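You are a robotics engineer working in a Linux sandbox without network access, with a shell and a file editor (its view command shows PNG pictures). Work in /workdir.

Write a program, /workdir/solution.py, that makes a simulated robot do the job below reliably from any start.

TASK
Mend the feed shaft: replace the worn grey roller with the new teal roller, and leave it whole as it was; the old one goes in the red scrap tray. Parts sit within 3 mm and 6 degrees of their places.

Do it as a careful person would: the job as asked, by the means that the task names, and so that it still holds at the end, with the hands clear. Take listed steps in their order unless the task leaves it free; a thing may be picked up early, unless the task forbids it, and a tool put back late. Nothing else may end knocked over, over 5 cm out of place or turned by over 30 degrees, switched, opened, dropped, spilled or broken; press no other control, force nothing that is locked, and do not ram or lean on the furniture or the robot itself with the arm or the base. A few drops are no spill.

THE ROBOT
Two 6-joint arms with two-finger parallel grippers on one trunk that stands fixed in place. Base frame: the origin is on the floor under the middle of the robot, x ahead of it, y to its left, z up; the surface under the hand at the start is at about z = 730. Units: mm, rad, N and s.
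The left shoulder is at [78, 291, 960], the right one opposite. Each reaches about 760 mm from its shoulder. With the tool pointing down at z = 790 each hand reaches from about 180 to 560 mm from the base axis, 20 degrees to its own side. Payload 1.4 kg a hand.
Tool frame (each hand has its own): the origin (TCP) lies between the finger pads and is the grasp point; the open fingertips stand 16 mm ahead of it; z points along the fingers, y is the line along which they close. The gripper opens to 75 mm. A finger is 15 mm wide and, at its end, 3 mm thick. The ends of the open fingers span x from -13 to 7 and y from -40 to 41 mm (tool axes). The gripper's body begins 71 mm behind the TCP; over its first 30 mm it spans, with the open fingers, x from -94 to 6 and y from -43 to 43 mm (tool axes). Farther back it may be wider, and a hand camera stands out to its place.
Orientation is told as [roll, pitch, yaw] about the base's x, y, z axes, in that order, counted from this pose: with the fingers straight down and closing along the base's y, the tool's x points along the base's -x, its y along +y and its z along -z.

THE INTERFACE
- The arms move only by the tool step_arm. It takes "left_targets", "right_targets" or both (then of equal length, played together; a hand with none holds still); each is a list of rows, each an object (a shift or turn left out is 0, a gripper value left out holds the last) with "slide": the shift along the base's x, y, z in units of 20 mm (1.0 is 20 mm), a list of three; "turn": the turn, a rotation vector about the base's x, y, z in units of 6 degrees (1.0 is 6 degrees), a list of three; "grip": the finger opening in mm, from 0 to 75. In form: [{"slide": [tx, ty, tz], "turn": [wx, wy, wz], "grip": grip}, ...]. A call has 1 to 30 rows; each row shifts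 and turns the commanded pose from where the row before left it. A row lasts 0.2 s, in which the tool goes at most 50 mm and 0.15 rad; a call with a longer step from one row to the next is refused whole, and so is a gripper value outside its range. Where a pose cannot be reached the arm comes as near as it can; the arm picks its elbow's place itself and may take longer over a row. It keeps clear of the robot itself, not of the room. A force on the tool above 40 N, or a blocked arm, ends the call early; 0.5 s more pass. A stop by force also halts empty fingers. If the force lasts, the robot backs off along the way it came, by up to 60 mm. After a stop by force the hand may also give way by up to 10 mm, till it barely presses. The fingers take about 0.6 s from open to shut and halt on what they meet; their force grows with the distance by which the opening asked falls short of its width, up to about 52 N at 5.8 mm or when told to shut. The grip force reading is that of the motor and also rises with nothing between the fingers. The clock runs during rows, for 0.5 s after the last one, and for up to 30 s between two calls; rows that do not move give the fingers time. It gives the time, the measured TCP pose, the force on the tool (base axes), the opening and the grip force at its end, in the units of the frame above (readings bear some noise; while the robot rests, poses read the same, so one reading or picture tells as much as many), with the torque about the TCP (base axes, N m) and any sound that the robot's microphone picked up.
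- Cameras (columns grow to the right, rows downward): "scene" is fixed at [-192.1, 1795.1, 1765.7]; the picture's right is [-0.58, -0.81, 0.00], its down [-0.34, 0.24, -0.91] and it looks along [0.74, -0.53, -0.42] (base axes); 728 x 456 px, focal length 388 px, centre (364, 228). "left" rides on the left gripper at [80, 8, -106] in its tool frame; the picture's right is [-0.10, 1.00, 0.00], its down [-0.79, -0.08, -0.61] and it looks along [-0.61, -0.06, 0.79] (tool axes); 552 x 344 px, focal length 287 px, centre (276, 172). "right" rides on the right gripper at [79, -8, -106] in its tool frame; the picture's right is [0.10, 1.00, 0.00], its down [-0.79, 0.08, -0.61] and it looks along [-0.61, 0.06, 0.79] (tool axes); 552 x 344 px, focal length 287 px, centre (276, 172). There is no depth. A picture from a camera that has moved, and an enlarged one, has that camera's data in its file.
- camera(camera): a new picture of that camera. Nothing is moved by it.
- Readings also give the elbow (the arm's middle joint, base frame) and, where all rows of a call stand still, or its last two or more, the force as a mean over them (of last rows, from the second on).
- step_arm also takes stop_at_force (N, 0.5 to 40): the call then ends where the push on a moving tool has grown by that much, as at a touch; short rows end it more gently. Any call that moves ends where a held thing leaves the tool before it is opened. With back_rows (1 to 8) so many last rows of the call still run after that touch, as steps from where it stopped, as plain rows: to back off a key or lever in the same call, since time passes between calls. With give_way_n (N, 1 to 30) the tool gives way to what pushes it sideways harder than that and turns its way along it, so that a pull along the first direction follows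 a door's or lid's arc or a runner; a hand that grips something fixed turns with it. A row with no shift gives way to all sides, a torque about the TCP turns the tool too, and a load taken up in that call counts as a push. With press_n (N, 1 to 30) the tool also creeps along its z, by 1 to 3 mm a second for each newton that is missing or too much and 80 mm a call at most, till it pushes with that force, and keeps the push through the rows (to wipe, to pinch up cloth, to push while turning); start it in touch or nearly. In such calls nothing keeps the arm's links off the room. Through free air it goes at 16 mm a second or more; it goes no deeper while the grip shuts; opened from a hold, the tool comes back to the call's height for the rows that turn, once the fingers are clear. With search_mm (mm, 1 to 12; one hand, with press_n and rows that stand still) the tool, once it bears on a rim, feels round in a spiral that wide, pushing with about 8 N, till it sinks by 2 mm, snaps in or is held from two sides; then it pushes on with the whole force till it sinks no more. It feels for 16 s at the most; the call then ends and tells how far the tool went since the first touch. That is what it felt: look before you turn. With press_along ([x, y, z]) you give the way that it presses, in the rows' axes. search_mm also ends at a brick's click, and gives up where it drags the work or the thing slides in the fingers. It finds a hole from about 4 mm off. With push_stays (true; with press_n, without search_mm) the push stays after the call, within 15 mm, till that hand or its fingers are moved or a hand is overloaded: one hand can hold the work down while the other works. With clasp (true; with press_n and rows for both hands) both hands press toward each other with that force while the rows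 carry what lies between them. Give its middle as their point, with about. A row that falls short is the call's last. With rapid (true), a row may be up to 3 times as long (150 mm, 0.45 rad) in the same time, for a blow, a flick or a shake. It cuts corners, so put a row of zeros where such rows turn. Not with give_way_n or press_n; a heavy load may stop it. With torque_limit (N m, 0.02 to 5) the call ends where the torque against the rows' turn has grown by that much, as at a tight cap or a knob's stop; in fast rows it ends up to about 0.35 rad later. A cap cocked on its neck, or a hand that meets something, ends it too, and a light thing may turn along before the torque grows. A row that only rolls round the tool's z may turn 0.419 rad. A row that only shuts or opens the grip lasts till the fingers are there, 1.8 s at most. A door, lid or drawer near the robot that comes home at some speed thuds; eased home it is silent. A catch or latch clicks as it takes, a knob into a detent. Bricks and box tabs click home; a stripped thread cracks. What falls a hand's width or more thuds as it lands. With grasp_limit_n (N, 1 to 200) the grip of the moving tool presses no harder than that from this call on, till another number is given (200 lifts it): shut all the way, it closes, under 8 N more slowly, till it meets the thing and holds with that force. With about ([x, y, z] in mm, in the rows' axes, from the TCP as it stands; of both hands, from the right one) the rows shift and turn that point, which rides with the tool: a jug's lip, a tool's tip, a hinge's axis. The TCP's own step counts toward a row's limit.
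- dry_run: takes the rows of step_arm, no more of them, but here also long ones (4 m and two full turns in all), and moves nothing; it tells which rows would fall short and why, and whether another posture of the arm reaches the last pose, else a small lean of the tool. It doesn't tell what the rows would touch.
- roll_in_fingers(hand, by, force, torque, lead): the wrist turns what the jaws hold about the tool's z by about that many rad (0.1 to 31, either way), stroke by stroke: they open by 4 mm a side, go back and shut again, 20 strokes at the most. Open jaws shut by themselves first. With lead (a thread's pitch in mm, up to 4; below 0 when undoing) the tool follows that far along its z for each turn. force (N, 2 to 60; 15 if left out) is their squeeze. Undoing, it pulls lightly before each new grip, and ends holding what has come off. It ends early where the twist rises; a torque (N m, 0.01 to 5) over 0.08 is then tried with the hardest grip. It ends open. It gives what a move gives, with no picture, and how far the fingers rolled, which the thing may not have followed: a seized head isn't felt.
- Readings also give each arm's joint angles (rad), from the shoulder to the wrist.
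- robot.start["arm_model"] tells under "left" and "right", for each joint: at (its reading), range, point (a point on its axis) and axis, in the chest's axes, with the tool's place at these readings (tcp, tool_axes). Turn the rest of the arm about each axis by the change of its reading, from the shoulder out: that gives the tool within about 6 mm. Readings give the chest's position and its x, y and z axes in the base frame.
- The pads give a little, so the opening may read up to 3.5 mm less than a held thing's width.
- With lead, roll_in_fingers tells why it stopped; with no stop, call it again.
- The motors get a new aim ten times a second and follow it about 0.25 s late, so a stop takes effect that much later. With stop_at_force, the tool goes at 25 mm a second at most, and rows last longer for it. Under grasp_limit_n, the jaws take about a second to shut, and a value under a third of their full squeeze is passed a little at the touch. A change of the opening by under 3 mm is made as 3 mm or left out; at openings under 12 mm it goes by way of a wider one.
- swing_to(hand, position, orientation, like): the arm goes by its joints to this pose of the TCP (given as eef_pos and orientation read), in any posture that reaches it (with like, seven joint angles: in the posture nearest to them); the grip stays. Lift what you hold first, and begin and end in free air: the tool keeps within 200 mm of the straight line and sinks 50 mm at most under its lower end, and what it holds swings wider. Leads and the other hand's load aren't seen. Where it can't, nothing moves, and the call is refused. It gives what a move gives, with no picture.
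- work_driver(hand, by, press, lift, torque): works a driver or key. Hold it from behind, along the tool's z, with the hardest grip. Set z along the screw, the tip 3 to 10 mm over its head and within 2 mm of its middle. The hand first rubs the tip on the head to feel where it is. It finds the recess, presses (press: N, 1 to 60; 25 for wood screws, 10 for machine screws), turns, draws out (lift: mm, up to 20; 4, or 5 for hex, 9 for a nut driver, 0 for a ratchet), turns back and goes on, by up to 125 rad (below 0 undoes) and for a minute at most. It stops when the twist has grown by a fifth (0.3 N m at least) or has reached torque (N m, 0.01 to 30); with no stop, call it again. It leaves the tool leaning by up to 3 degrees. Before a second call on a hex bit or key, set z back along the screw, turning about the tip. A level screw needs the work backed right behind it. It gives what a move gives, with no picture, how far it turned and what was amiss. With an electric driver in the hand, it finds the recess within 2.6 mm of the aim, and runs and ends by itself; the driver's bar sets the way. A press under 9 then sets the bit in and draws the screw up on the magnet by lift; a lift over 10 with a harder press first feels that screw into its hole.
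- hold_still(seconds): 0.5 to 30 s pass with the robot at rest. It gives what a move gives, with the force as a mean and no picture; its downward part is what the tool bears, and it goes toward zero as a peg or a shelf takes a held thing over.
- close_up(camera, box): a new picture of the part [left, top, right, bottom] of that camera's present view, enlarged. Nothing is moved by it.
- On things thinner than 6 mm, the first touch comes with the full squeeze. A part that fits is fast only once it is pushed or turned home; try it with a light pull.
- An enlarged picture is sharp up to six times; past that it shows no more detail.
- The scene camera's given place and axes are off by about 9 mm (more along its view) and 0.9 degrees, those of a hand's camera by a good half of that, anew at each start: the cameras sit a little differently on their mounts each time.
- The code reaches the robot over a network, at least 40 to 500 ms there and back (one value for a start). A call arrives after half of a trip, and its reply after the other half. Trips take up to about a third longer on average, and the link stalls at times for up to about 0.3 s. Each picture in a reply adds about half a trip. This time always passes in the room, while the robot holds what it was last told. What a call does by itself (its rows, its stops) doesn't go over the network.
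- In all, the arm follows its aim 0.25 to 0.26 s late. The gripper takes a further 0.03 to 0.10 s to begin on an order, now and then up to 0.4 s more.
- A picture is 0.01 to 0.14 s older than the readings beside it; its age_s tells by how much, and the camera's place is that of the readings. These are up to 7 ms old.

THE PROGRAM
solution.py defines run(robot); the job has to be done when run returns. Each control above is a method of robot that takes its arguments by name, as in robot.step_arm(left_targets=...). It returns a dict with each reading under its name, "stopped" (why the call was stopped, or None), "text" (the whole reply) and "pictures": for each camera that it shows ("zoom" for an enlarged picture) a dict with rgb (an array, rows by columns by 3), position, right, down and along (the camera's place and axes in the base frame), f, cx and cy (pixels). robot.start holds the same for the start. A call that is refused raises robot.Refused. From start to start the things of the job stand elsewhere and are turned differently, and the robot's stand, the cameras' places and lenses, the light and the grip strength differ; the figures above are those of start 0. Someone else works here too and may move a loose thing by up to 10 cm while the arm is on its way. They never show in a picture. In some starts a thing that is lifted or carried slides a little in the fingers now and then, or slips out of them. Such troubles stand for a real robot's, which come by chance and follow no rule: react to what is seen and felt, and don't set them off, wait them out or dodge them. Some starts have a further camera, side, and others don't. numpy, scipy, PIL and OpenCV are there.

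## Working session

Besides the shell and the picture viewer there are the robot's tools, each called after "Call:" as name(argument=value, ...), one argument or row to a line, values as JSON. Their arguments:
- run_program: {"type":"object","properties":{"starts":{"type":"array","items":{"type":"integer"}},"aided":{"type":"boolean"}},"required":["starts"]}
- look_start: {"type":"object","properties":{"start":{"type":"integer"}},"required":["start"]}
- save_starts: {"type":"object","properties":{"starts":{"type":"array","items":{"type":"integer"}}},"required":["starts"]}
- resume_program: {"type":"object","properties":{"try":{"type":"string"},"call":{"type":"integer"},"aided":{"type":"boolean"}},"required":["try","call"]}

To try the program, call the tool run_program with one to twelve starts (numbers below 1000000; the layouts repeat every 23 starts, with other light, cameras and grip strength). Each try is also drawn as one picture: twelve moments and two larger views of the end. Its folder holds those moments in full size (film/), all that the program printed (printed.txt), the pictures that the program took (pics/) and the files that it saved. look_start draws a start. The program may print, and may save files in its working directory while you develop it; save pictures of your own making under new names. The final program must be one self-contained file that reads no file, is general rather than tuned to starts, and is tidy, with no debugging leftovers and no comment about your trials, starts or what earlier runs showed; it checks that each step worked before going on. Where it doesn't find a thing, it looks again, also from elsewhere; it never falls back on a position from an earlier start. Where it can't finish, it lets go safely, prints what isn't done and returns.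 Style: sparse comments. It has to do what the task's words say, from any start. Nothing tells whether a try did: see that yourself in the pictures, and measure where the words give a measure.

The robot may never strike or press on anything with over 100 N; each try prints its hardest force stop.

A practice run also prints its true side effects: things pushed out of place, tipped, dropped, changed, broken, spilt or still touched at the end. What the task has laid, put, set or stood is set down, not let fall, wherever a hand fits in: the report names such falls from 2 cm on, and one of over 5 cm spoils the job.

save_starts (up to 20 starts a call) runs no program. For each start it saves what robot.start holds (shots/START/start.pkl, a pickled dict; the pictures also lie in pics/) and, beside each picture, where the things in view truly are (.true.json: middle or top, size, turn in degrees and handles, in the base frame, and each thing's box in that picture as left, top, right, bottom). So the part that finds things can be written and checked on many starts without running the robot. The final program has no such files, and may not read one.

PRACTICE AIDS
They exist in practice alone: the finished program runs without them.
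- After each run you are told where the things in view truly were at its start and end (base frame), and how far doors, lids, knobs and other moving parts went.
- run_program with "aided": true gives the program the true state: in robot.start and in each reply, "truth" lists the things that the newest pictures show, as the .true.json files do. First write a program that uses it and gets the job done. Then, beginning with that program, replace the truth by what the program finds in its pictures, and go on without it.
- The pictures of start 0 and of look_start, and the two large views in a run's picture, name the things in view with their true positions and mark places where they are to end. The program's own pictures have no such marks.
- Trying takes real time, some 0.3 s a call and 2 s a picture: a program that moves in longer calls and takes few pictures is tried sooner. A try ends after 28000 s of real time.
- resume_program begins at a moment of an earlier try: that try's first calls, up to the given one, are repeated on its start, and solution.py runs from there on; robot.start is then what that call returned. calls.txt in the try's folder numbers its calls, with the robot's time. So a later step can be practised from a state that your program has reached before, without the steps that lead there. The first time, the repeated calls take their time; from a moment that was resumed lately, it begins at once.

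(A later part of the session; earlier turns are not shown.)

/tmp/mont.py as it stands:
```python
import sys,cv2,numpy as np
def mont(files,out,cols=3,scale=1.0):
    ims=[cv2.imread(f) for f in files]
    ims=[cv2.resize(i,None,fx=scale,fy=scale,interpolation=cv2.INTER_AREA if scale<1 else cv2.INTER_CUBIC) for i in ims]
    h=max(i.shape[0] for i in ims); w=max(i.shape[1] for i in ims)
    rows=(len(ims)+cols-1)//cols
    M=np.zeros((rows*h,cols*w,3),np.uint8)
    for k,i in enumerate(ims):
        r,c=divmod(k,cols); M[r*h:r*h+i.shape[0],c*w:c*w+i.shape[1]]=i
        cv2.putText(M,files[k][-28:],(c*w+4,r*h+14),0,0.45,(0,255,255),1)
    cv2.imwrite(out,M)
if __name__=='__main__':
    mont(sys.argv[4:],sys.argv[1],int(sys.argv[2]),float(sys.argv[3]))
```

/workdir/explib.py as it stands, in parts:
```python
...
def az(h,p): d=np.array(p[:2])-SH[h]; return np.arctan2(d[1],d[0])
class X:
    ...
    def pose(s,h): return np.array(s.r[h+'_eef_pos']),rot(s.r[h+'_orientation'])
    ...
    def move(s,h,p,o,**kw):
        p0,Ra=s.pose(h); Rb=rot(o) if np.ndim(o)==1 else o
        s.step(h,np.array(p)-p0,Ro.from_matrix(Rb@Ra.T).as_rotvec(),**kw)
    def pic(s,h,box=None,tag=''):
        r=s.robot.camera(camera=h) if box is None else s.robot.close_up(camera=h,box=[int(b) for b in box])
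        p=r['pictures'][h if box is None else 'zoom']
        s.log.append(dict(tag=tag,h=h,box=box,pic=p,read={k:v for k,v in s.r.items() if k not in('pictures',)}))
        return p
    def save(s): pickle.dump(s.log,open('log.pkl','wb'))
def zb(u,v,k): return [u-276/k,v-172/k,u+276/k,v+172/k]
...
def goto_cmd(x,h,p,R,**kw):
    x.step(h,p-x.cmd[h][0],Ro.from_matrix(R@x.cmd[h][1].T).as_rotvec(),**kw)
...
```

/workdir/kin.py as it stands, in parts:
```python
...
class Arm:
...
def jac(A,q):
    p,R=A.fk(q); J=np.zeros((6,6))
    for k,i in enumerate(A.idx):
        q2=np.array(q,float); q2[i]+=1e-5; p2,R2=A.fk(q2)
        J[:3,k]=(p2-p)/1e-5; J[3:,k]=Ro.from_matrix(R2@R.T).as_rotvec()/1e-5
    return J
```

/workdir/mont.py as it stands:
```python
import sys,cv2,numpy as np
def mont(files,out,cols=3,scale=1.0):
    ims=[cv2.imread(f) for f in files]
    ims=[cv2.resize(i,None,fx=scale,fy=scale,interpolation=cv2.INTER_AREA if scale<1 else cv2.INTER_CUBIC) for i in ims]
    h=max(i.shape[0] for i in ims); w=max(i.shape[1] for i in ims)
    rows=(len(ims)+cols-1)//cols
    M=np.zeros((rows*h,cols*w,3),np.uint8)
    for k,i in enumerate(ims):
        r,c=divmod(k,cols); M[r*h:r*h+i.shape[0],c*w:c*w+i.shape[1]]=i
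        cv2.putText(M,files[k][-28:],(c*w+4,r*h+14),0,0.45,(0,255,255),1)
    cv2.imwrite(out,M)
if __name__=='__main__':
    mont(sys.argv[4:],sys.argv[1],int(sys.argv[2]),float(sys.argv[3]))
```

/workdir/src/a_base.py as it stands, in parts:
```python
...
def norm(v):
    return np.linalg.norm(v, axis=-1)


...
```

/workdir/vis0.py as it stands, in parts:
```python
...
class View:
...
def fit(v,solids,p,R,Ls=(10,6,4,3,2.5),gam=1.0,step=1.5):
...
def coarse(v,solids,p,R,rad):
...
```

View /workdir/start0/pics/000_left.png

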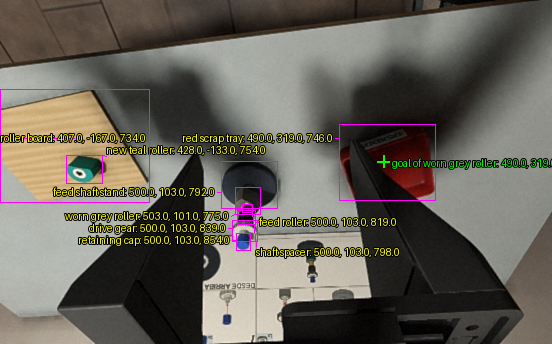

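View /workdir/start0/pics/000_scene.png

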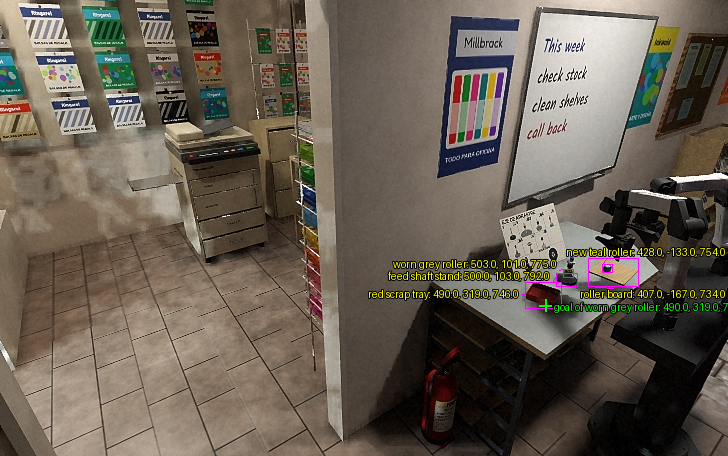

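```bash
cd /workdir && ls runs/010_start1 runs/010_start1/pics runs/008_start0/pics runs/007_start0/pics; cat runs/010_start1/calls.txt | cut -c1-200 | head -40; cat /tmp/a.py; cat shots/0/pics/*left.true.json | head -120
```

```text
runs/007_start0/pics:
011_zoom.json
011_zoom.png
015_zoom.json
015_zoom.png

runs/008_start0/pics:
015_zoom.json
015_zoom.png
016_right.json
016_right.png
021_zoom.json
021_zoom.png
023_zoom.json
023_zoom.png
024_left.json
024_left.png
036_zoom.json
036_zoom.png
037_zoom.json
037_zoom.png

runs/010_start1:
calls.txt
film
film.png
log.pkl
pics
printed.txt
solution.py

runs/010_start1/pics:
000_left.json
000_left.png
000_right.json
000_right.png
000_scene.json
000_scene.png
000_side.json
000_side.png
002_left.json
002_left.png
003_zoom.json
003_zoom.png
005_left.json
005_left.png
006_zoom.json
006_zoom.png
009_left.json
009_left.png
010_zoom.json
010_zoom.png
012_left.json
012_left.png
013_zoom.json
013_zoom.png
015_left.json
015_left.png
016_zoom.json
016_zoom.png
019_left.json
019_left.png
020_zoom.json
020_zoom.png
022_left.json
022_left.png
023_zoom.json
023_zoom.png
025_left.json
025_left.png
026_zoom.json
026_zoom.png
030_right.json
030_right.png
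031_zoom.json
031_zoom.png
033_right.json
033_right.png
034_zoom.json
034_zoom.png
037_right.json
037_right.png
038_zoom.json
038_zoom.png
040_right.json
040_right.png
041_zoom.json
041_zoom.png
043_right.json
043_right.png
044_zoom.json
044_zoom.png
047_right.json
047_right.png
048_zoom.json
048_zoom.png
050_right.json
050_right.png
051_zoom.json
051_zoom.png
053_right.json
053_right.png
054_zoom.json
054_zoom.png
1 2.0 s step_arm
2 2.0 s camera
3 2.1 s close_up
4 3.7 s step_arm
5 3.8 s camera
6 3.8 s close_up
7 5.2 s step_arm
8 5.3 s camera
9 5.4 s close_up
10 6.7 s step_arm
11 6.8 s camera
12 6.9 s close_up
13 8.8 s step_arm
14 8.9 s camera
15 9.0 s close_up
16 11.8 s step_arm
17 11.8 s camera
18 11.9 s close_up
19 13.9 s step_arm
20 13.9 s camera
21 14.0 s close_up
22 15.4 s step_arm
23 15.4 s camera
24 15.5 s close_up
25 18.1 s step_arm
26 20.3 s step_arm
27 20.3 s camera
28 20.4 s close_up
29 22.0 s step_arm
30 22.0 s camera
31 22.1 s close_up
32 23.5 s step_arm
33 23.6 s camera
34 23.6 s close_up
35 25.0 s step_arm
36 25.1 s camera
37 25.1 s close_up
38 27.1 s step_arm
39 27.2 s camera
40 27.2 s close_up
import sys,pickle; sys.path.insert(0,'/workdir')
from vis0 import *
from kin import *
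np.set_printoptions(precision=2,suppress=True,linewidth=200)
items=pickle.load(open('/tmp/items.pkl','rb'))
for s in(1,16,3):
  for h in('left','right'):
    its=[i for i in items if i['s']==s and i['h']==h]; A=Arm(its[0]['model']); rows=[];rhs=[]; raw=[]
    for it in its:
        t=np.array(it['read'][h+'_eef_pos']); q=np.array(it['read'][h+'_joint angles']); J=jac(A,q)
        c=it['p']+it['R'][:,2]*60; ct=it['st']+[0,0,60]
        Jc=J[:3]+np.cross(J[3:].T,c-t).T; Ja=np.cross(J[3:].T,it['R'][:,2]).T[:2]
        rows.append(np.vstack([np.c_[Jc,np.eye(3)],np.c_[Ja,np.zeros((2,3))]*120])); rhs.append(np.r_[ct-c,-it['R'][:2,2]*120])
        raw.append(np.r_[c-ct,it['R'][:2,2]*57.3,it['inl']])
    M=np.vstack(rows); y=np.concatenate(rhs); Pr=np.diag(1/np.array([.04]*6+[1]*3))*.7
    x=np.linalg.lstsq(np.vstack([M,Pr]),np.r_[y,np.zeros(9)],rcond=None)[0]
    r=(y-M@x).reshape(-1,5)*[1,1,1,57.3/120,57.3/120]
    print(s,h,'offs deg',x[:6]*57.3,x[6:]); print(np.c_[np.array(raw),r])
{"time_s": 0.0, "things": [{"name": "feed shaft stand", "centre": [500.0, 103.0, 792.0], "size": [90.0, 90.0, 124.0], "yaw": -129.0, "tilt": 0, "foot_top_z": [730.0, 854.0], "box": [221, 161, 277, 208]}, {"name": "new teal roller", "centre": [428.0, -133.0, 754.0], "size": [36.0, 28.0, 30.0], "yaw": -110.0, "tilt": 0, "foot_top_z": [739.0, 769.0], "box": [66, 155, 102, 183]}, {"name": "shaft spacer", "centre": [500.0, 103.0, 798.0], "size": [15.0, 14.0, 16.0], "yaw": -129.0, "tilt": 0, "foot_top_z": [790.0, 806.0], "box": [242, 204, 252, 212]}, {"name": "feed roller", "centre": [500.0, 103.0, 819.0], "size": [24.0, 23.0, 26.0], "yaw": -129.0, "tilt": 0, "foot_top_z": [806.0, 832.0], "box": [237, 210, 255, 224]}, {"name": "drive gear", "centre": [500.0, 103.0, 839.0], "size": [34.0, 34.0, 14.0], "yaw":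 -129.0, "tilt": 0, "foot_top_z": [832.0, 846.0], "box": [232, 220, 257, 241]}, {"name": "retaining cap", "centre": [500.0, 103.0, 854.0], "size": [17.0, 17.0, 14.0], "yaw": -129.0, "tilt": 0, "foot_top_z": [847.0, 861.0], "box": [236, 233, 250, 250]}, {"name": "worn grey roller", "centre": [503.0, 101.0, 775.0], "size": [36.0, 28.0, 30.0], "yaw": -129.0, "tilt": 0, "foot_top_z": [760.0, 790.0], "box": [235, 187, 260, 214]}, {"name": "scrap", "top": [490.0, 319.0, 734.0], "size": [114.0, 114.0], "yaw": -73.0}, {"name": "roller board", "centre": [407.0, -167.0, 734.0], "size": [200.0, 160.0, 9.0], "yaw": -85.0, "tilt": 0, "foot_top_z": [730.0, 739.0], "box": [0, 89, 149, 202]}, {"name": "red scrap tray", "centre": [490.0, 319.0, 746.0], "size": [120.0, 120.0, 32.0], "yaw": -73.0, "tilt": 0, "foot_top_z": [730.0, 762.0], "box": [339, 124, 435, 200]}]}
```

```bash
cd /workdir && python3 mont.py v/a.png 3 1 runs/010_start1/pics/00[2356]_*.png runs/010_start1/pics/01[0236]_*.png runs/010_start1/pics/03[01478]_*.png; cat runs/010_start1/solution.py | tail -40
```

```text
        p0,Ra=s.pose(h); Rb=rot(o) if np.ndim(o)==1 else o
        s.step(h,np.array(p)-p0,Ro.from_matrix(Rb@Ra.T).as_rotvec(),**kw)
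    def pic(s,h,box=None,tag=''):
        r=s.robot.camera(camera=h) if box is None else s.robot.close_up(camera=h,box=[int(b) for b in box])
        p=r['pictures'][h if box is None else 'zoom']
        s.log.append(dict(tag=tag,h=h,box=box,pic=p,read={k:v for k,v in s.r.items() if k not in('pictures',)}))
        return p
    def save(s): pickle.dump(s.log,open('log.pkl','wb'))
def zb(u,v,k): return [u-276/k,v-172/k,u+276/k,v+172/k]
KJ=np.array([300,300,300,22,22,22.])
def wrench_cmd(A,q,p,R,F):
    q,e=A.ik(p,R,q)
    J=jac(A,q); dq=(J[:3].T@np.array(F,float)/1000)/KJ
    q=q.copy(); q[A.idx]+=dq
    return A.fk(q)
def goto_cmd(x,h,p,R,**kw):
    x.step(h,p-x.cmd[h][0],Ro.from_matrix(R@x.cmd[h][1].T).as_rotvec(),**kw)
def proj(p,X):
    d=np.array(X)-p['position']; return np.array([p['cx']+p['f']*(d@p['right'])/(d@p['along']),p['cy']+p['f']*(d@p['down'])/(d@p['along'])]),d@p['along']
def unproj(p,uv,z):
    return p['position']+z*(p['along']+p['right']*(uv[0]-p['cx'])/p['f']+p['down']*(uv[1]-p['cy'])/p['f'])
def tr(x,names):
    print('   truth',[(t['name'][:11],t.get('centre'),t.get('yaw'),t.get('tilt')) for t in x.r['truth'] if any(n in t['name'] for n in names)])
def run(robot):
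    x=X(robot); T={t['name']:t for t in robot.start['truth']}
    st=np.array(T['feed shaft stand']['centre'])
    for h in ('left','right'):
        home=x.pose(h)
        a=az(h,st)
        for pit,dy,back,z in [(0.0,0,130,880),(0.3,0,100,840),(0.5,0,60,800),(0.5,0,70,880),(0.5,0.5,70,840),(0.5,-0.5,70,840),(0.8,0,100,790),(0.8,0,160,830)]:
            if h=='right': back+=30
            u=np.array([np.cos(a+dy),np.sin(a+dy),0])
            x.move(h,np.r_[st[:2],z]-u*back,[0,-pit,a+dy],tail=1)
            p=x.pic(h,tag='full')
            c,d=proj(p,np.r_[st[:2],790])
            k=float(np.clip(d/170,1,3)); c=np.clip(c,[276/k,172/k],[552-276/k,344-172/k])
            x.pic(h,zb(*c,k),tag='zoom')
        x.move(h,*home)
    x.log.append(dict(truth=T,model=robot.start['arm_model']))
    x.save()
```

View /workdir/v/a.png

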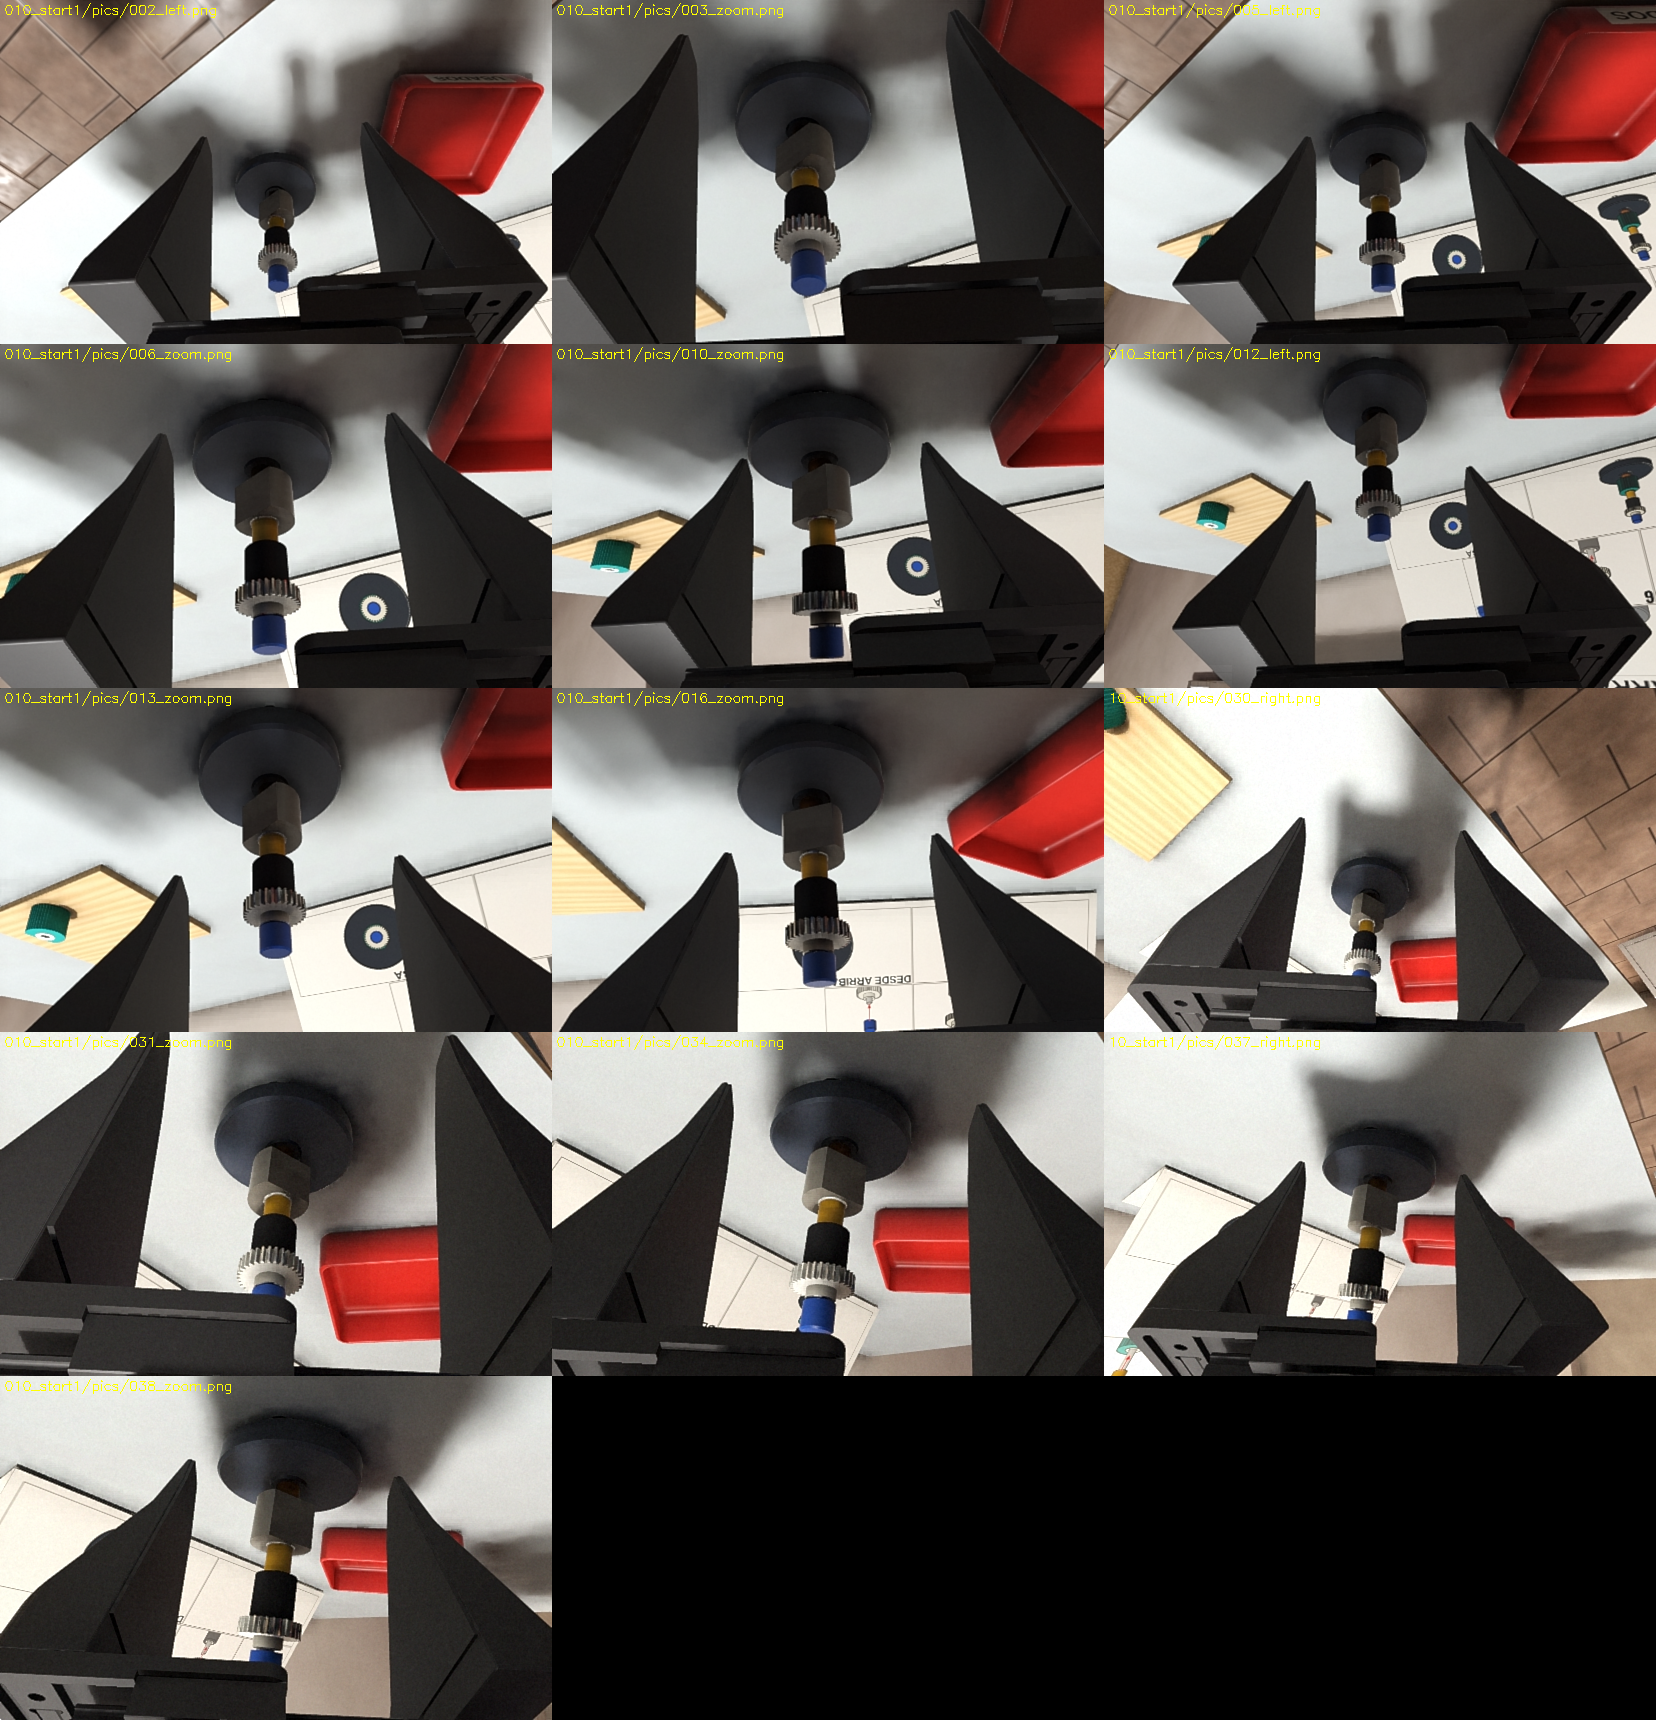

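```bash
cd /workdir && cat > exp.py <<'EOF'
def run(robot):
    x=X(robot); x.show=lambda *a:None; T={t['name']:t for t in robot.start['truth']}
    st=np.array(T['feed shaft stand']['centre']); h='left'; A=Arm(robot.start['arm_model'][h]); rng=np.random.default_rng(1)
    a=az(h,st); u=np.array([np.cos(a),np.sin(a),0]); L=[]
    def rec(): L.append(dict(cmd=[c.copy() for c in x.cmd[h]],read=x.pose(h),q=x.r[h+'_joint angles'],F=x.r[h+'_ft_force'],t=x.r['time_s']))
    rec()
    x.move(h,np.r_[st[:2],830]-u*70,[0,-.55,a],tail=1); rec()
    c0=[c.copy() for c in x.cmd[h]]; J=jac(A,np.array(x.r[h+'_joint angles']))
    for k in range(60):
        amp=np.array([.008,.008,.008,.02,.02,.02])*(1.5 if k<30 else .7)
        d=J@(rng.uniform(-1,1,6)*amp)
        goto_cmd(x,h,c0[0]+d[:3],Ro.from_rotvec(d[3:]).as_matrix()@c0[1],n=2,tail=0); rec()
        if k%10==9:
            x.r=robot.hold_still(seconds=3); rec()
        if k<20:
            p=x.pic(h,zb(276,175,1.6),tag='zoom')
    x.log.append(dict(truth=T,model=robot.start['arm_model'],L=L))
    x.save()
EOF
cat kin.py explib.py exp.py > solution.py
```

```text
(no output)
```

Call:
run_program(
  starts=[0,1,3],
  aided=true,
)

```text
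start 0: the program ran to its end; ended at 87 s after 87 calls; force stops 0; side effects: none; picture: runs/012_start0/film.png
truly, at the start (base frame, mm): feed shaft stand middle [500.0, 103.0, 792.0], turned -129.0 degrees; new teal roller middle [428.0, -133.0, 754.0], turned -110.0 degrees; shaft spacer middle [500.0, 103.0, 798.0], turned -129.0 degrees; feed roller middle [500.0, 103.0, 819.0], turned -129.0 degrees; drive gear middle [500.0, 103.0, 839.0], turned -129.0 degrees; retaining cap middle [500.0, 103.0, 854.0], turned -129.0 degrees; worn grey roller middle [503.0, 101.0, 775.0], turned -129.0 degrees; scrap top [490.0, 319.0, 734.0], turned -73.0 degrees; roller board middle [407.0, -167.0, 734.0], turned -85.0 degrees; red scrap tray middle [490.0, 319.0, 746.0], turned -73.0 degrees
truly, at the end (base frame, mm): feed shaft stand middle [500.0, 103.0, 792.0], turned -129.0 degrees; bronze bush middle [500.0, 103.0, 755.0], turned -129.0 degrees; new teal roller middle [428.0, -133.0, 754.0], turned -110.0 degrees; shaft spacer middle [500.0, 103.0, 798.0], turned -129.0 degrees; feed roller middle [500.0, 103.0, 819.0], turned -129.0 degrees; drive gear middle [500.0, 103.0, 839.0], turned -129.0 degrees; retaining cap middle [500.0, 103.0, 854.0], turned -129.0 degrees; worn grey roller middle [503.0, 101.0, 775.0], turned -129.0 degrees; scrap top [490.0, 319.0, 734.0], turned -73.0 degrees; red scrap tray middle [490.0, 319.0, 746.0], turned -73.0 degrees; feed shaft leaflet middle [722.0, 88.0, 863.0], turned -94.0 degrees; roller board middle [407.0, -167.0, 734.0], turned -85.0 degrees

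start 1: the program ran to its end; ended at 83 s after 87 calls; force stops 0; side effects: none; picture: runs/012_start1/film.png
truly, at the start (base frame, mm): feed shaft stand middle [480.0, 20.0, 792.0], turned -81.0 degrees; new teal roller middle [491.0, -262.0, 754.0], turned -4.0 degrees; drive gear middle [480.0, 20.0, 839.0], turned -81.0 degrees; retaining cap middle [480.0, 20.0, 854.0], turned -81.0 degrees; worn grey roller middle [484.0, 20.0, 775.0], turned -81.0 degrees; scrap top [521.0, 194.0, 734.0], turned -125.0 degrees; red scrap tray middle [521.0, 194.0, 746.0], turned -125.0 degrees; roller board middle [546.0, -271.0, 734.0], turned -97.0 degrees
truly, at the end (base frame, mm): feed shaft stand middle [480.0, 20.0, 792.0], turned -81.0 degrees; bronze bush middle [480.0, 20.0, 755.0], turned -81.0 degrees; new teal roller middle [491.0, -262.0, 754.0], turned -4.0 degrees; shaft spacer middle [480.0, 20.0, 798.0], turned -81.0 degrees; feed roller middle [480.0, 20.0, 819.0], turned -81.0 degrees; drive gear middle [480.0, 20.0, 839.0], turned -81.0 degrees; retaining cap middle [480.0, 20.0, 854.0], turned -81.0 degrees; worn grey roller middle [484.0, 20.0, 775.0], turned -81.0 degrees; scrap top [521.0, 194.0, 734.0], turned -125.0 degrees; red scrap tray middle [521.0, 194.0, 746.0], turned -125.0 degrees; feed shaft leaflet middle [779.0, 92.0, 863.0], turned -97.0 degrees; roller board middle [546.0, -271.0, 734.0], turned -97.0 degrees

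start 3: the program ran to its end; ended at 91 s after 87 calls; force stops 0; side effects: none; picture: runs/012_start3/film.png
truly, at the start (base frame, mm): feed shaft stand middle [466.0, -89.0, 792.0], turned -143.0 degrees; new teal roller middle [435.0, -288.0, 754.0], turned -26.0 degrees; shaft spacer middle [466.0, -89.0, 798.0], turned -143.0 degrees; feed roller middle [466.0, -89.0, 819.0], turned -143.0 degrees; drive gear middle [466.0, -89.0, 839.0], turned -143.0 degrees; retaining cap middle [466.0, -89.0, 854.0], turned -143.0 degrees; worn grey roller middle [468.0, -92.0, 775.0], turned -143.0 degrees; scrap top [541.0, 163.0, 734.0], turned -92.0 degrees; roller board middle [465.0, -308.0, 734.0], turned -84.0 degrees; red scrap tray middle [541.0, 163.0, 746.0], turned -92.0 degrees
truly, at the end (base frame, mm): feed shaft stand middle [466.0, -89.0, 792.0], turned -143.0 degrees; bronze bush middle [466.0, -89.0, 755.0], turned -143.0 degrees; new teal roller middle [435.0, -288.0, 754.0], turned -26.0 degrees; shaft spacer middle [466.0, -89.0, 798.0], turned -143.0 degrees; feed roller middle [466.0, -89.0, 819.0], turned -143.0 degrees; drive gear middle [466.0, -89.0, 839.0], turned -143.0 degrees; retaining cap middle [466.0, -89.0, 854.0], turned -143.0 degrees; worn grey roller middle [468.0, -92.0, 775.0], turned -143.0 degrees; scrap top [541.0, 163.0, 734.0], turned -92.0 degrees; red scrap tray middle [541.0, 163.0, 746.0], turned -92.0 degrees; roller board middle [465.0, -308.0, 734.0], turned -84.0 degrees; feed shaft leaflet middle [766.0, -152.0, 863.0], turned -80.0 degrees
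```

```bash
cat /tmp/g.py | head -50
```

```text
import sys,pickle; sys.path.insert(0,'/workdir')
from vis0 import *
from explib import rot
from scipy.optimize import least_squares
np.set_printoptions(precision=2,suppress=True,linewidth=200)
def solids(g): return [(45,g[0],g[1],g[2],g[3],'st'),(8,18,30,0,0,''),(18,30,60,0,0,''),(g[4],60,76,0,0,'s'),(g[5],g[6],102,0,0,'sb'),(17,102,110,0,0,''),(g[7],117,g[8],g[9],0,'st')]
g=np.array([2,18,2,.3,7.3,12,76.5,8.4,131,1.])
items=[]; GAM=float(sys.argv[1])
for s in(1,16,3):
    L=pickle.load(open(f'runs/010_start{s}/log.pkl','rb')); m=L.pop(); T=m['truth']; st=np.r_[T['feed shaft stand']['centre'][:2],730]
    for h in('left','right'):
        ls=[l for l in L if l['h']==h]; pose=lambda l:(np.array(l['read'][h+'_eef_pos']),rot(l['read'][h+'_orientation']))
        cam=calib([(l['pic'],*pose(l),l['read'][h+'_finger_gap']) for l in ls]); print(s,h,cam[2],cam[3][:3],cam[3][3:]*57.3)
        for l in ls:
            if l['tag']=='zoom':
                v=hview(l['pic'],*pose(l),cam); sc,p,R=coarse(v,solids(g),st,np.eye(3),50)
                items.append(dict(s=s,h=h,v=v,p=p,R=R,read=l['read'],st=st,model=m['model'][h],cam=cam))
for rnd in range(6):
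    H=np.diag(np.full(10,.3)); b=np.zeros(10)
    for it in items:
        v=it['v']; p,R,inf=fit(v,solids(g),it['p'],it['R'],Ls=(4,3,2.5) if rnd<2 else (2.5,2),gam=GAM); it['p'],it['R']=p,R; it['inl']=np.mean((abs(inf['e'])<.5)*(inf['w']>.3))
        eye=R.T@(v.pos-p); P,T,I=contour(solids(g),eye,1.5); q,n,w=measure(v,P@R.T+p,T@R.T,2,GAM)
        W=P@R.T; f=lambda x,W=W:((v.proj(W+p+x[:3]+np.cross(R[:,:2]@x[3:],W))-q)*n).sum(1)
        e=f(np.zeros(5)); J=np.stack([(f(np.eye(5)[i]*1e-4)-e)/1e-4 for i in range(5)],1); Jg=[]
        for i in range(10):
            P2=contour(solids(g+np.eye(10)[i]*1e-7),eye,1.5)[0]
            Jg.append((f(np.zeros(5),P2@R.T)-e)/1e-7 if len(P2)==len(P) and abs(P2-P).max()<1e-5 else 0*e)
        Jg=np.stack(Jg,1); ww=np.sqrt(w/(1+(e/.5)**2)**2)[:,None]; J=J*ww; Jg=Jg*ww; Jg-=J@np.linalg.lstsq(J,Jg,rcond=None)[0]
        H+=Jg.T@Jg; b+=Jg.T@(e*ww[:,0])
    H[8,8]+=1e6; g=g-1.5*np.linalg.solve(H,b); g[3]=max(g[3],0); print(g,np.mean([i['inl'] for i in items]))
for it in items: it['v'].im=it['v'].rgb=None; it['read'].pop('truth')
pickle.dump(items,open('/tmp/items.pkl','wb'))
```

```bash
cd /workdir && cat > /tmp/f.py <<'EOF'
import sys,pickle; sys.path.insert(0,'/workdir')
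from kin import *
import cv2
np.set_printoptions(precision=1,suppress=True,linewidth=200)
img=np.full((3*260,6*260,3),255,'u1')
for r,s in enumerate((0,1,3)):
    m=pickle.load(open(f'runs/012_start{s}/log.pkl','rb'))[-1]; L=m['L']; A=Arm(m['model']['left'])
    E=[];Q=[]
    J=jac(A,np.array(L[1]['q'])); p0,R0_=L[1]['read']
    for l in L[1:]:
        J1=jac(A,np.array(l['q']))
        E.append(np.linalg.solve(J1,np.r_[l['cmd'][0]-l['read'][0],Ro.from_matrix(l['cmd'][1]@l['read'][1].T).as_rotvec()])*1e3)
        Q.append(np.linalg.solve(J,np.r_[l['read'][0]-p0,Ro.from_matrix(l['read'][1]@R0_.T).as_rotvec()])*1e3)
    E=np.array(E);Q=np.array(Q); D=np.diff(Q,axis=0); E=E[1:]
    print(s,np.linalg.norm(J[:3],axis=0))
    for k in range(10,66,11): print('  hold',D[k],E[k])
    for j in range(6):
        o=np.array([j*260+130,r*260+130]); cv2.line(img,tuple(o-[120,0]),tuple(o+[120,0]),(200,200,200)); cv2.line(img,tuple(o-[0,120]),tuple(o+[0,120]),(200,200,200))
        sx=6 if j<3 else 3; sy=14 if j<3 else 7
        for d,e in zip(D[:,j],E[:,j]): cv2.circle(img,(int(o[0]+d*sx),int(o[1]-e*sy)),2,(255,0,0),-1)
        big=D[:,j]>1.5; neg=D[:,j]<-1.5
        print('  j',j,'e+ %.1f sd %.1f'%(E[big,j].mean(),E[big,j].std()),'e- %.1f sd %.1f'%(E[neg,j].mean(),E[neg,j].std()))
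cv2.imwrite('v/a.png',img)
EOF
python3 /tmp/f.py
```

```text
0 [410.1 410.6 475.3 244.3 166.3  44. ]
  hold [ 0.1  0.4 -0.6  0.2  0.1  0.1] [ 0.1 -1.  -2.9  5.   6.3 -8.8]
  hold [ 0.1 -0.7  0.1  0.6  0.1  0.1] [-3.3  0.5 -1.3  1.2  0.4 -3.6]
  hold [ 0.   0.  -1.5  1.5  0.   0. ] [-2.3  1.5 -4.4 -0.9  3.2 -8.3]
  hold [-0.1  0.   0.9 -1.  -0.1 -0.1] [-1.   4.7 -2.1  5.4  2.  -3.8]
  hold [ 0.9  0.6 -1.2  2.6  2.5  0.8] [-2.6  5.3 -5.2  8.4 -5.2 -6.1]
  hold [-0.2 -0.2  0.2 -1.  -0.1 -0.2] [-1.5  0.3  0.6 -2.9 -0.7 -2.5]
  j 0 e+ -1.6 sd 1.8 e- -2.0 sd 1.5
  j 1 e+ 4.2 sd 1.8 e- 0.5 sd 2.3
  j 2 e+ -3.2 sd 2.6 e- -1.5 sd 3.2
  j 3 e+ 3.8 sd 4.5 e- -2.8 sd 4.2
  j 4 e+ 1.3 sd 2.6 e- -4.5 sd 2.9
  j 5 e+ 3.2 sd 2.9 e- -4.2 sd 2.5
1 [434.2 434.2 472.8 244.3 166.2  44. ]
  hold [ 0.  -0.2  0.3 -0.1  1.   1.7] [-0.1  1.1 -1.3  1.1  8.4 -5.6]
  hold [ 0.  -0.6 -0.3  3.   1.   0. ] [-0.6  3.5 -5.   5.8  5.7 -1.3]
  hold [-0.4 -0.  -1.9  1.  -1.2 -0.3] [-1.9  4.1 -2.6 -3.5  4.4 -4.6]
  hold [ 0.3  0.4 -1.1  0.7  0.1  0.2] [-1.4  1.6  3.2 -3.8  4.8 -2.6]
  hold [-0.1 -0.   1.  -1.  -0.  -0.1] [ 0.8  5.  -5.2  5.8 -1.9 -4.1]
  hold [ 0.3 -0.3  1.  -0.6  0.2  0.2] [ 0.9  5.2 -7.4  2.2  2.9 -3.2]
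  j 0 e+ -0.7 sd 1.6 e- -1.2 sd 1.6
  j 1 e+ 3.3 sd 2.4 e- 0.2 sd 3.5
  j 2 e+ -2.7 sd 4.1 e- 0.9 sd 3.4
  j 3 e+ 1.9 sd 5.6 e- -4.7 sd 5.1
  j 4 e+ 2.8 sd 2.7 e- -3.8 sd 3.1
  j 5 e+ 3.5 sd 3.7 e- -2.9 sd 2.6
3 [490.7 488.1 462.5 244.2 166.3  44. ]
  hold [-0.  -0.2 -0.2  0.3 -0.  -0. ] [-0.8 -2.4 -3.7  8.1  6.9 -8. ]
  hold [-0.6 -0.6  1.5 -1.8 -1.8  0.3] [-3.2 -1.5 -0.1  0.9  4.4 -3.6]
  hold [ 0.   0.3 -2.3  2.   0.   0. ] [ 1.5 -3.8 -1.9  0.8  7.6 -4.3]
  hold [ 0.9  1.  -0.2  3.1  1.9 -1.8] [ 1.2  2.  -0.1  2.2  0.5 -4.7]
  hold [-0.3  0.5 -0.8  0.3 -0.2 -0.3] [ 1.4  0.5  1.5  1.5 -0.2 -4.4]
  hold [-0.2  0.7 -1.2  0.5 -0.1 -0.1] [-1.7 -1.   5.5 -4.6  3.6 -7. ]
  j 0 e+ 0.4 sd 1.8 e- -1.0 sd 1.5
  j 1 e+ 2.6 sd 2.2 e- -1.9 sd 2.0
  j 2 e+ -1.8 sd 4.4 e- -0.1 sd 3.8
  j 3 e+ 3.0 sd 5.1 e- -2.2 sd 4.2
  j 4 e+ 2.6 sd 3.1 e- -4.6 sd 2.8
  j 5 e+ 4.0 sd 3.0 e- -4.2 sd 2.9
```

View /workdir/v/a.png

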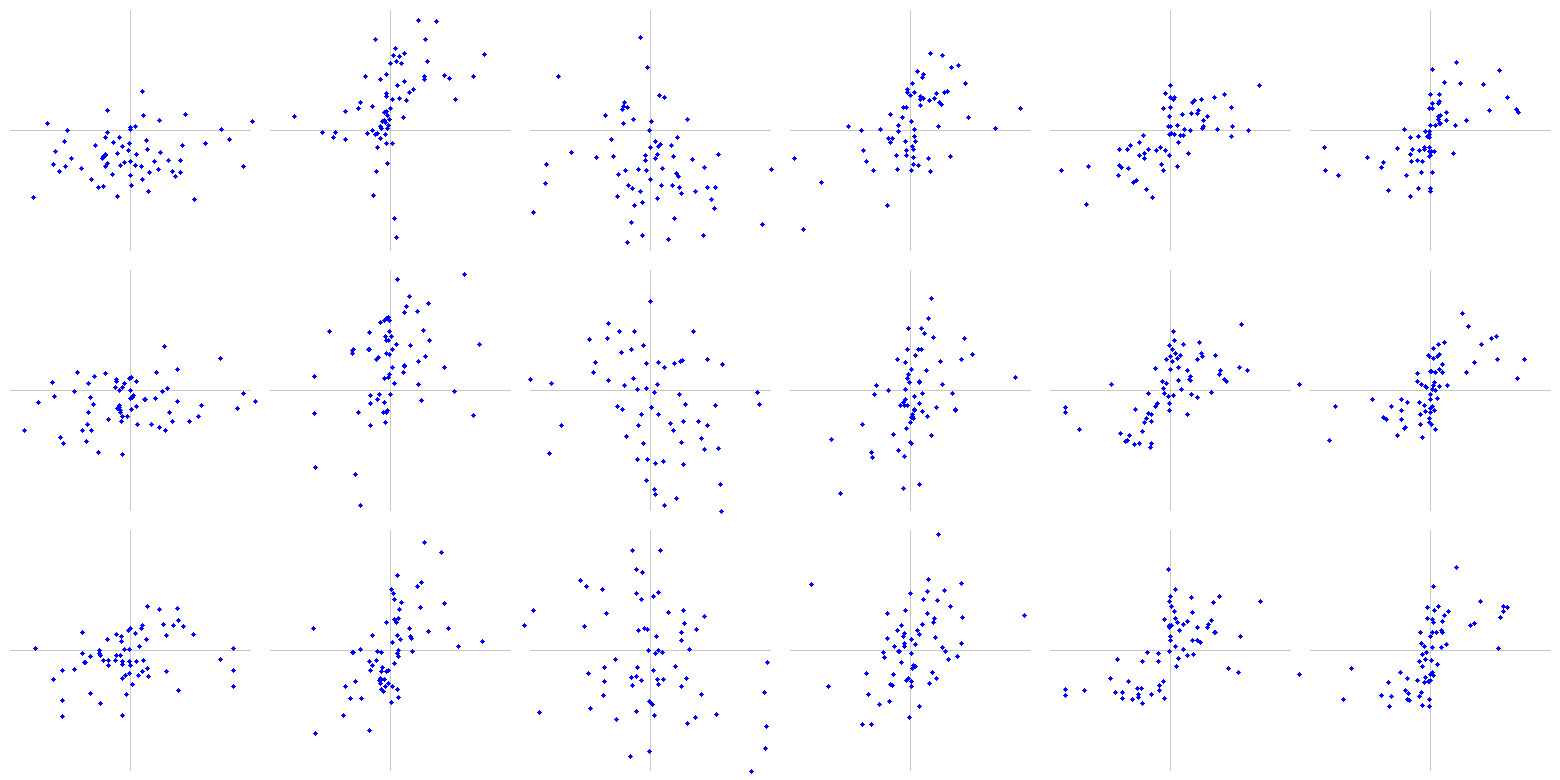

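```bash
cd /workdir && sed -i 's/n=2,tail=0); rec()/n=3,tail=4); rec()/; s/if k<20:/if k<24 and k%10!=9:/' exp.py && cat kin.py explib.py exp.py > solution.py
```

```text
(no output)
```

Call:
run_program(
  starts=[0,3],
  aided=true,
)

```text
start 0: the program ran to its end; ended at 148 s after 89 calls; force stops 0; side effects: none; picture: runs/013_start0/film.png
truly, at the start (base frame, mm): feed shaft stand middle [500.0, 103.0, 792.0], turned -129.0 degrees; new teal roller middle [428.0, -133.0, 754.0], turned -110.0 degrees; shaft spacer middle [500.0, 103.0, 798.0], turned -129.0 degrees; feed roller middle [500.0, 103.0, 819.0], turned -129.0 degrees; drive gear middle [500.0, 103.0, 839.0], turned -129.0 degrees; retaining cap middle [500.0, 103.0, 854.0], turned -129.0 degrees; worn grey roller middle [503.0, 101.0, 775.0], turned -129.0 degrees; scrap top [490.0, 319.0, 734.0], turned -73.0 degrees; roller board middle [407.0, -167.0, 734.0], turned -85.0 degrees; red scrap tray middle [490.0, 319.0, 746.0], turned -73.0 degrees
truly, at the end (base frame, mm): feed shaft stand middle [500.0, 103.0, 792.0], turned -129.0 degrees; bronze bush middle [500.0, 103.0, 755.0], turned -129.0 degrees; new teal roller middle [428.0, -133.0, 754.0], turned -110.0 degrees; shaft spacer middle [500.0, 103.0, 798.0], turned -129.0 degrees; feed roller middle [500.0, 103.0, 819.0], turned -129.0 degrees; drive gear middle [500.0, 103.0, 839.0], turned -129.0 degrees; retaining cap middle [500.0, 103.0, 854.0], turned -129.0 degrees; worn grey roller middle [503.0, 101.0, 775.0], turned -129.0 degrees; scrap top [490.0, 319.0, 734.0], turned -73.0 degrees; red scrap tray middle [490.0, 319.0, 746.0], turned -73.0 degrees; feed shaft leaflet middle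 [722.0, 88.0, 863.0], turned -94.0 degrees; roller board middle [407.0, -167.0, 734.0], turned -85.0 degrees

start 3: the program ran to its end; ended at 151 s after 89 calls; force stops 0; side effects: none; picture: runs/013_start3/film.png
truly, at the start (base frame, mm): feed shaft stand middle [466.0, -89.0, 792.0], turned -143.0 degrees; new teal roller middle [435.0, -288.0, 754.0], turned -26.0 degrees; shaft spacer middle [466.0, -89.0, 798.0], turned -143.0 degrees; feed roller middle [466.0, -89.0, 819.0], turned -143.0 degrees; drive gear middle [466.0, -89.0, 839.0], turned -143.0 degrees; retaining cap middle [466.0, -89.0, 854.0], turned -143.0 degrees; worn grey roller middle [468.0, -92.0, 775.0], turned -143.0 degrees; scrap top [541.0, 163.0, 734.0], turned -92.0 degrees; roller board middle [465.0, -308.0, 734.0], turned -84.0 degrees; red scrap tray middle [541.0, 163.0, 746.0], turned -92.0 degrees
truly, at the end (base frame, mm): feed shaft stand middle [466.0, -89.0, 792.0], turned -143.0 degrees; bronze bush middle [466.0, -89.0, 755.0], turned -143.0 degrees; new teal roller middle [435.0, -288.0, 754.0], turned -26.0 degrees; shaft spacer middle [466.0, -89.0, 798.0], turned -143.0 degrees; feed roller middle [466.0, -89.0, 819.0], turned -143.0 degrees; drive gear middle [466.0, -89.0, 839.0], turned -143.0 degrees; retaining cap middle [466.0, -89.0, 854.0], turned -143.0 degrees; worn grey roller middle [468.0, -92.0, 775.0], turned -143.0 degrees; scrap top [541.0, 163.0, 734.0], turned -92.0 degrees; red scrap tray middle [541.0, 163.0, 746.0], turned -92.0 degrees; roller board middle [465.0, -308.0, 734.0], turned -84.0 degrees; feed shaft leaflet middle [766.0, -152.0, 863.0], turned -80.0 degrees
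```

```bash
cd /workdir && sed -i 's/runs\/012/runs\/013/; s/(0,1,3)/(0,3)/' /tmp/f.py && python3 /tmp/f.py && cat > /tmp/h.py <<'EOF'
import sys,pickle; sys.path.insert(0,'/workdir')
from vis0 import *
from kin import *
np.set_printoptions(precision=2,suppress=True,linewidth=200)
sol=[(45,2,18,2.5,.3,'st'),(8,18,30,0,0,''),(18,30,60,0,0,''),(7.5,60,76,0,0,'s'),(12,76.5,102,0,0,'sb'),(17,102,110,0,0,''),(8.5,117,131,1.8,0,'st')]
for s in(0,3):
    L=pickle.load(open(f'runs/013_start{s}/log.pkl','rb')); m=L.pop(); st=np.r_[m['truth']['feed shaft stand']['centre'][:2],730]; p=None; out=[]
    for l in L:
        v=View(l['pic'])
        if p is None: sc,p,R=coarse(v,sol,st,np.eye(3),60)
        p,R,inf=fit(v,sol,p,R,gam=1.8)
        c=p+R[:,2]*110; out.append(np.r_[v.R@c,v.R[0]@R[:,2]*1e3,v.R[2]@R[:,2]*1e3,np.mean(abs(inf['e'])<.6)])
        if len(out)==1: R00=v.R
        out[-1]=np.r_[R00@c,R00[0]@R[:,2]*1e3,R00[2]@R[:,2]*1e3,np.mean(abs(inf['e'])<.6)]
    out=np.array(out); print(out[:10]-np.r_[out.mean(0)[:5],0]); print('sd',out.std(0))
EOF
python3 /tmp/h.py
```

```text
0 [410.2 410.7 475.1 244.3 166.3  44. ]
  hold [-0.  -0.2 -0.2  0.4  0.  -0. ] [-1.2 -2.6 -4.   7.7  4.7 -8.3]
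  hold [0. 0. 0. 0. 0. 0.] [-0.4  1.  -1.1  0.5  9.2 -7.1]
  hold [-0.5 -0.6 -0.1 -0.3 -1.3 -2.1] [-1.5  0.9 -7.5  2.8  2.1 -5.2]
  hold [ 0.2 -0.4  1.  -0.7  0.1  0.2] [-1.3  3.6 -2.5  4.1  3.8 -0.7]
  hold [ 0.1 -0.1  0.6 -0.5  0.1  0.1] [-2.2  3.1 -2.7  5.  -4.5 -8.3]
  hold [-0.8  0.4 -1.1  0.7 -0.4 -0.7] [ -6.4  -1.8   1.6  -4.8  -4.8 -11. ]
  j 0 e+ -2.2 sd 1.7 e- -1.9 sd 1.1
  j 1 e+ 4.2 sd 2.3 e- -0.4 sd 2.2
  j 2 e+ -3.9 sd 2.8 e- -3.1 sd 3.0
  j 3 e+ 3.5 sd 4.4 e- -2.4 sd 4.3
  j 4 e+ 1.3 sd 3.6 e- -5.0 sd 2.8
  j 5 e+ 2.9 sd 2.9 e- -4.5 sd 3.3
3 [491.3 488.6 462.5 244.2 166.3  44. ]
  hold [-0.2  0.2 -1.7  1.5 -0.1 -0.1] [ 0.8 -5.   0.5  3.5  4.8 -4.9]
  hold [-0.3 -0.5  0.8 -0.3 -0.2 -0.3] [-3.6 -1.3 -5.7  8.4  3.1 -5.6]
  hold [-0.5 -0.4 -0.7 -0.9 -0.2 -0.4] [ 0.4 -2.4 -3.9  2.3  4.9 -8.6]
  hold [ 0.2  0.4 -0.3 -0.2  0.1  0.1] [ 1.3  2.4 -2.5  6.1  5.1 -5.4]
  hold [-0.  -0.1  1.1 -1.  -0.  -0. ] [ 0.1  4.6 -9.8 10.8  0.1 -9. ]
  hold [ 0.   0.3 -1.   0.7  0.   0. ] [-0.2  1.9 -3.4 -0.5  3.9 -3.2]
  j 0 e+ -0.1 sd 1.7 e- -1.4 sd 1.6
  j 1 e+ 2.5 sd 2.0 e- -1.3 sd 2.6
  j 2 e+ -5.0 sd 4.3 e- -0.4 sd 3.8
  j 3 e+ 3.8 sd 4.8 e- -1.0 sd 4.6
  j 4 e+ 3.7 sd 3.0 e- -4.5 sd 2.6
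  j 5 e+ 4.8 sd 2.8 e- -4.0 sd 3.2
[[-0.24 -0.11  0.38  0.22  1.29  0.88]
 [-1.06  0.56 -0.02 -0.59 -0.69  0.88]
 [ 0.91 -0.33 -0.06  1.14  0.74  0.89]
 [ 1.41  0.06 -0.17 -0.85 -0.76  0.89]
 [-1.82 -0.32  0.28  1.58  0.93  0.93]
 [ 1.44  0.19 -0.04 -1.58 -0.47  0.88]
 [ 1.3  -0.13 -0.17 -0.46 -0.52  0.89]
 [-1.29  0.24  0.09 -0.52 -0.2   0.87]
 [ 1.11 -0.36  0.17  0.71  1.76  0.86]
 [ 0.42  0.18  0.   -1.74 -0.27  0.92]]
sd [1.01 0.31 0.15 1.15 0.83 0.02]
[[ 0.03 -0.6   0.97  1.67 -0.04  0.82]
 [-0.91  0.54  0.23 -2.47 -0.23  0.86]
 [ 1.38 -0.35  0.15  0.73  0.18  0.82]
 [ 1.99  0.45  0.18 -1.1  -0.31  0.82]
 [-1.64  0.13  0.14  0.99 -0.46  0.86]
 [ 1.8   0.38 -0.07 -0.69  0.82  0.82]
 [ 2.21 -0.64 -0.48 -2.21 -0.56  0.83]
 [-1.53  0.5   0.13  0.03 -0.37  0.85]
 [ 1.02 -0.65  0.82  2.31  1.85  0.83]
 [-0.41 -0.06 -0.36  0.23  0.37  0.85]]
sd [1.36 0.52 0.44 1.42 0.95 0.02]
```

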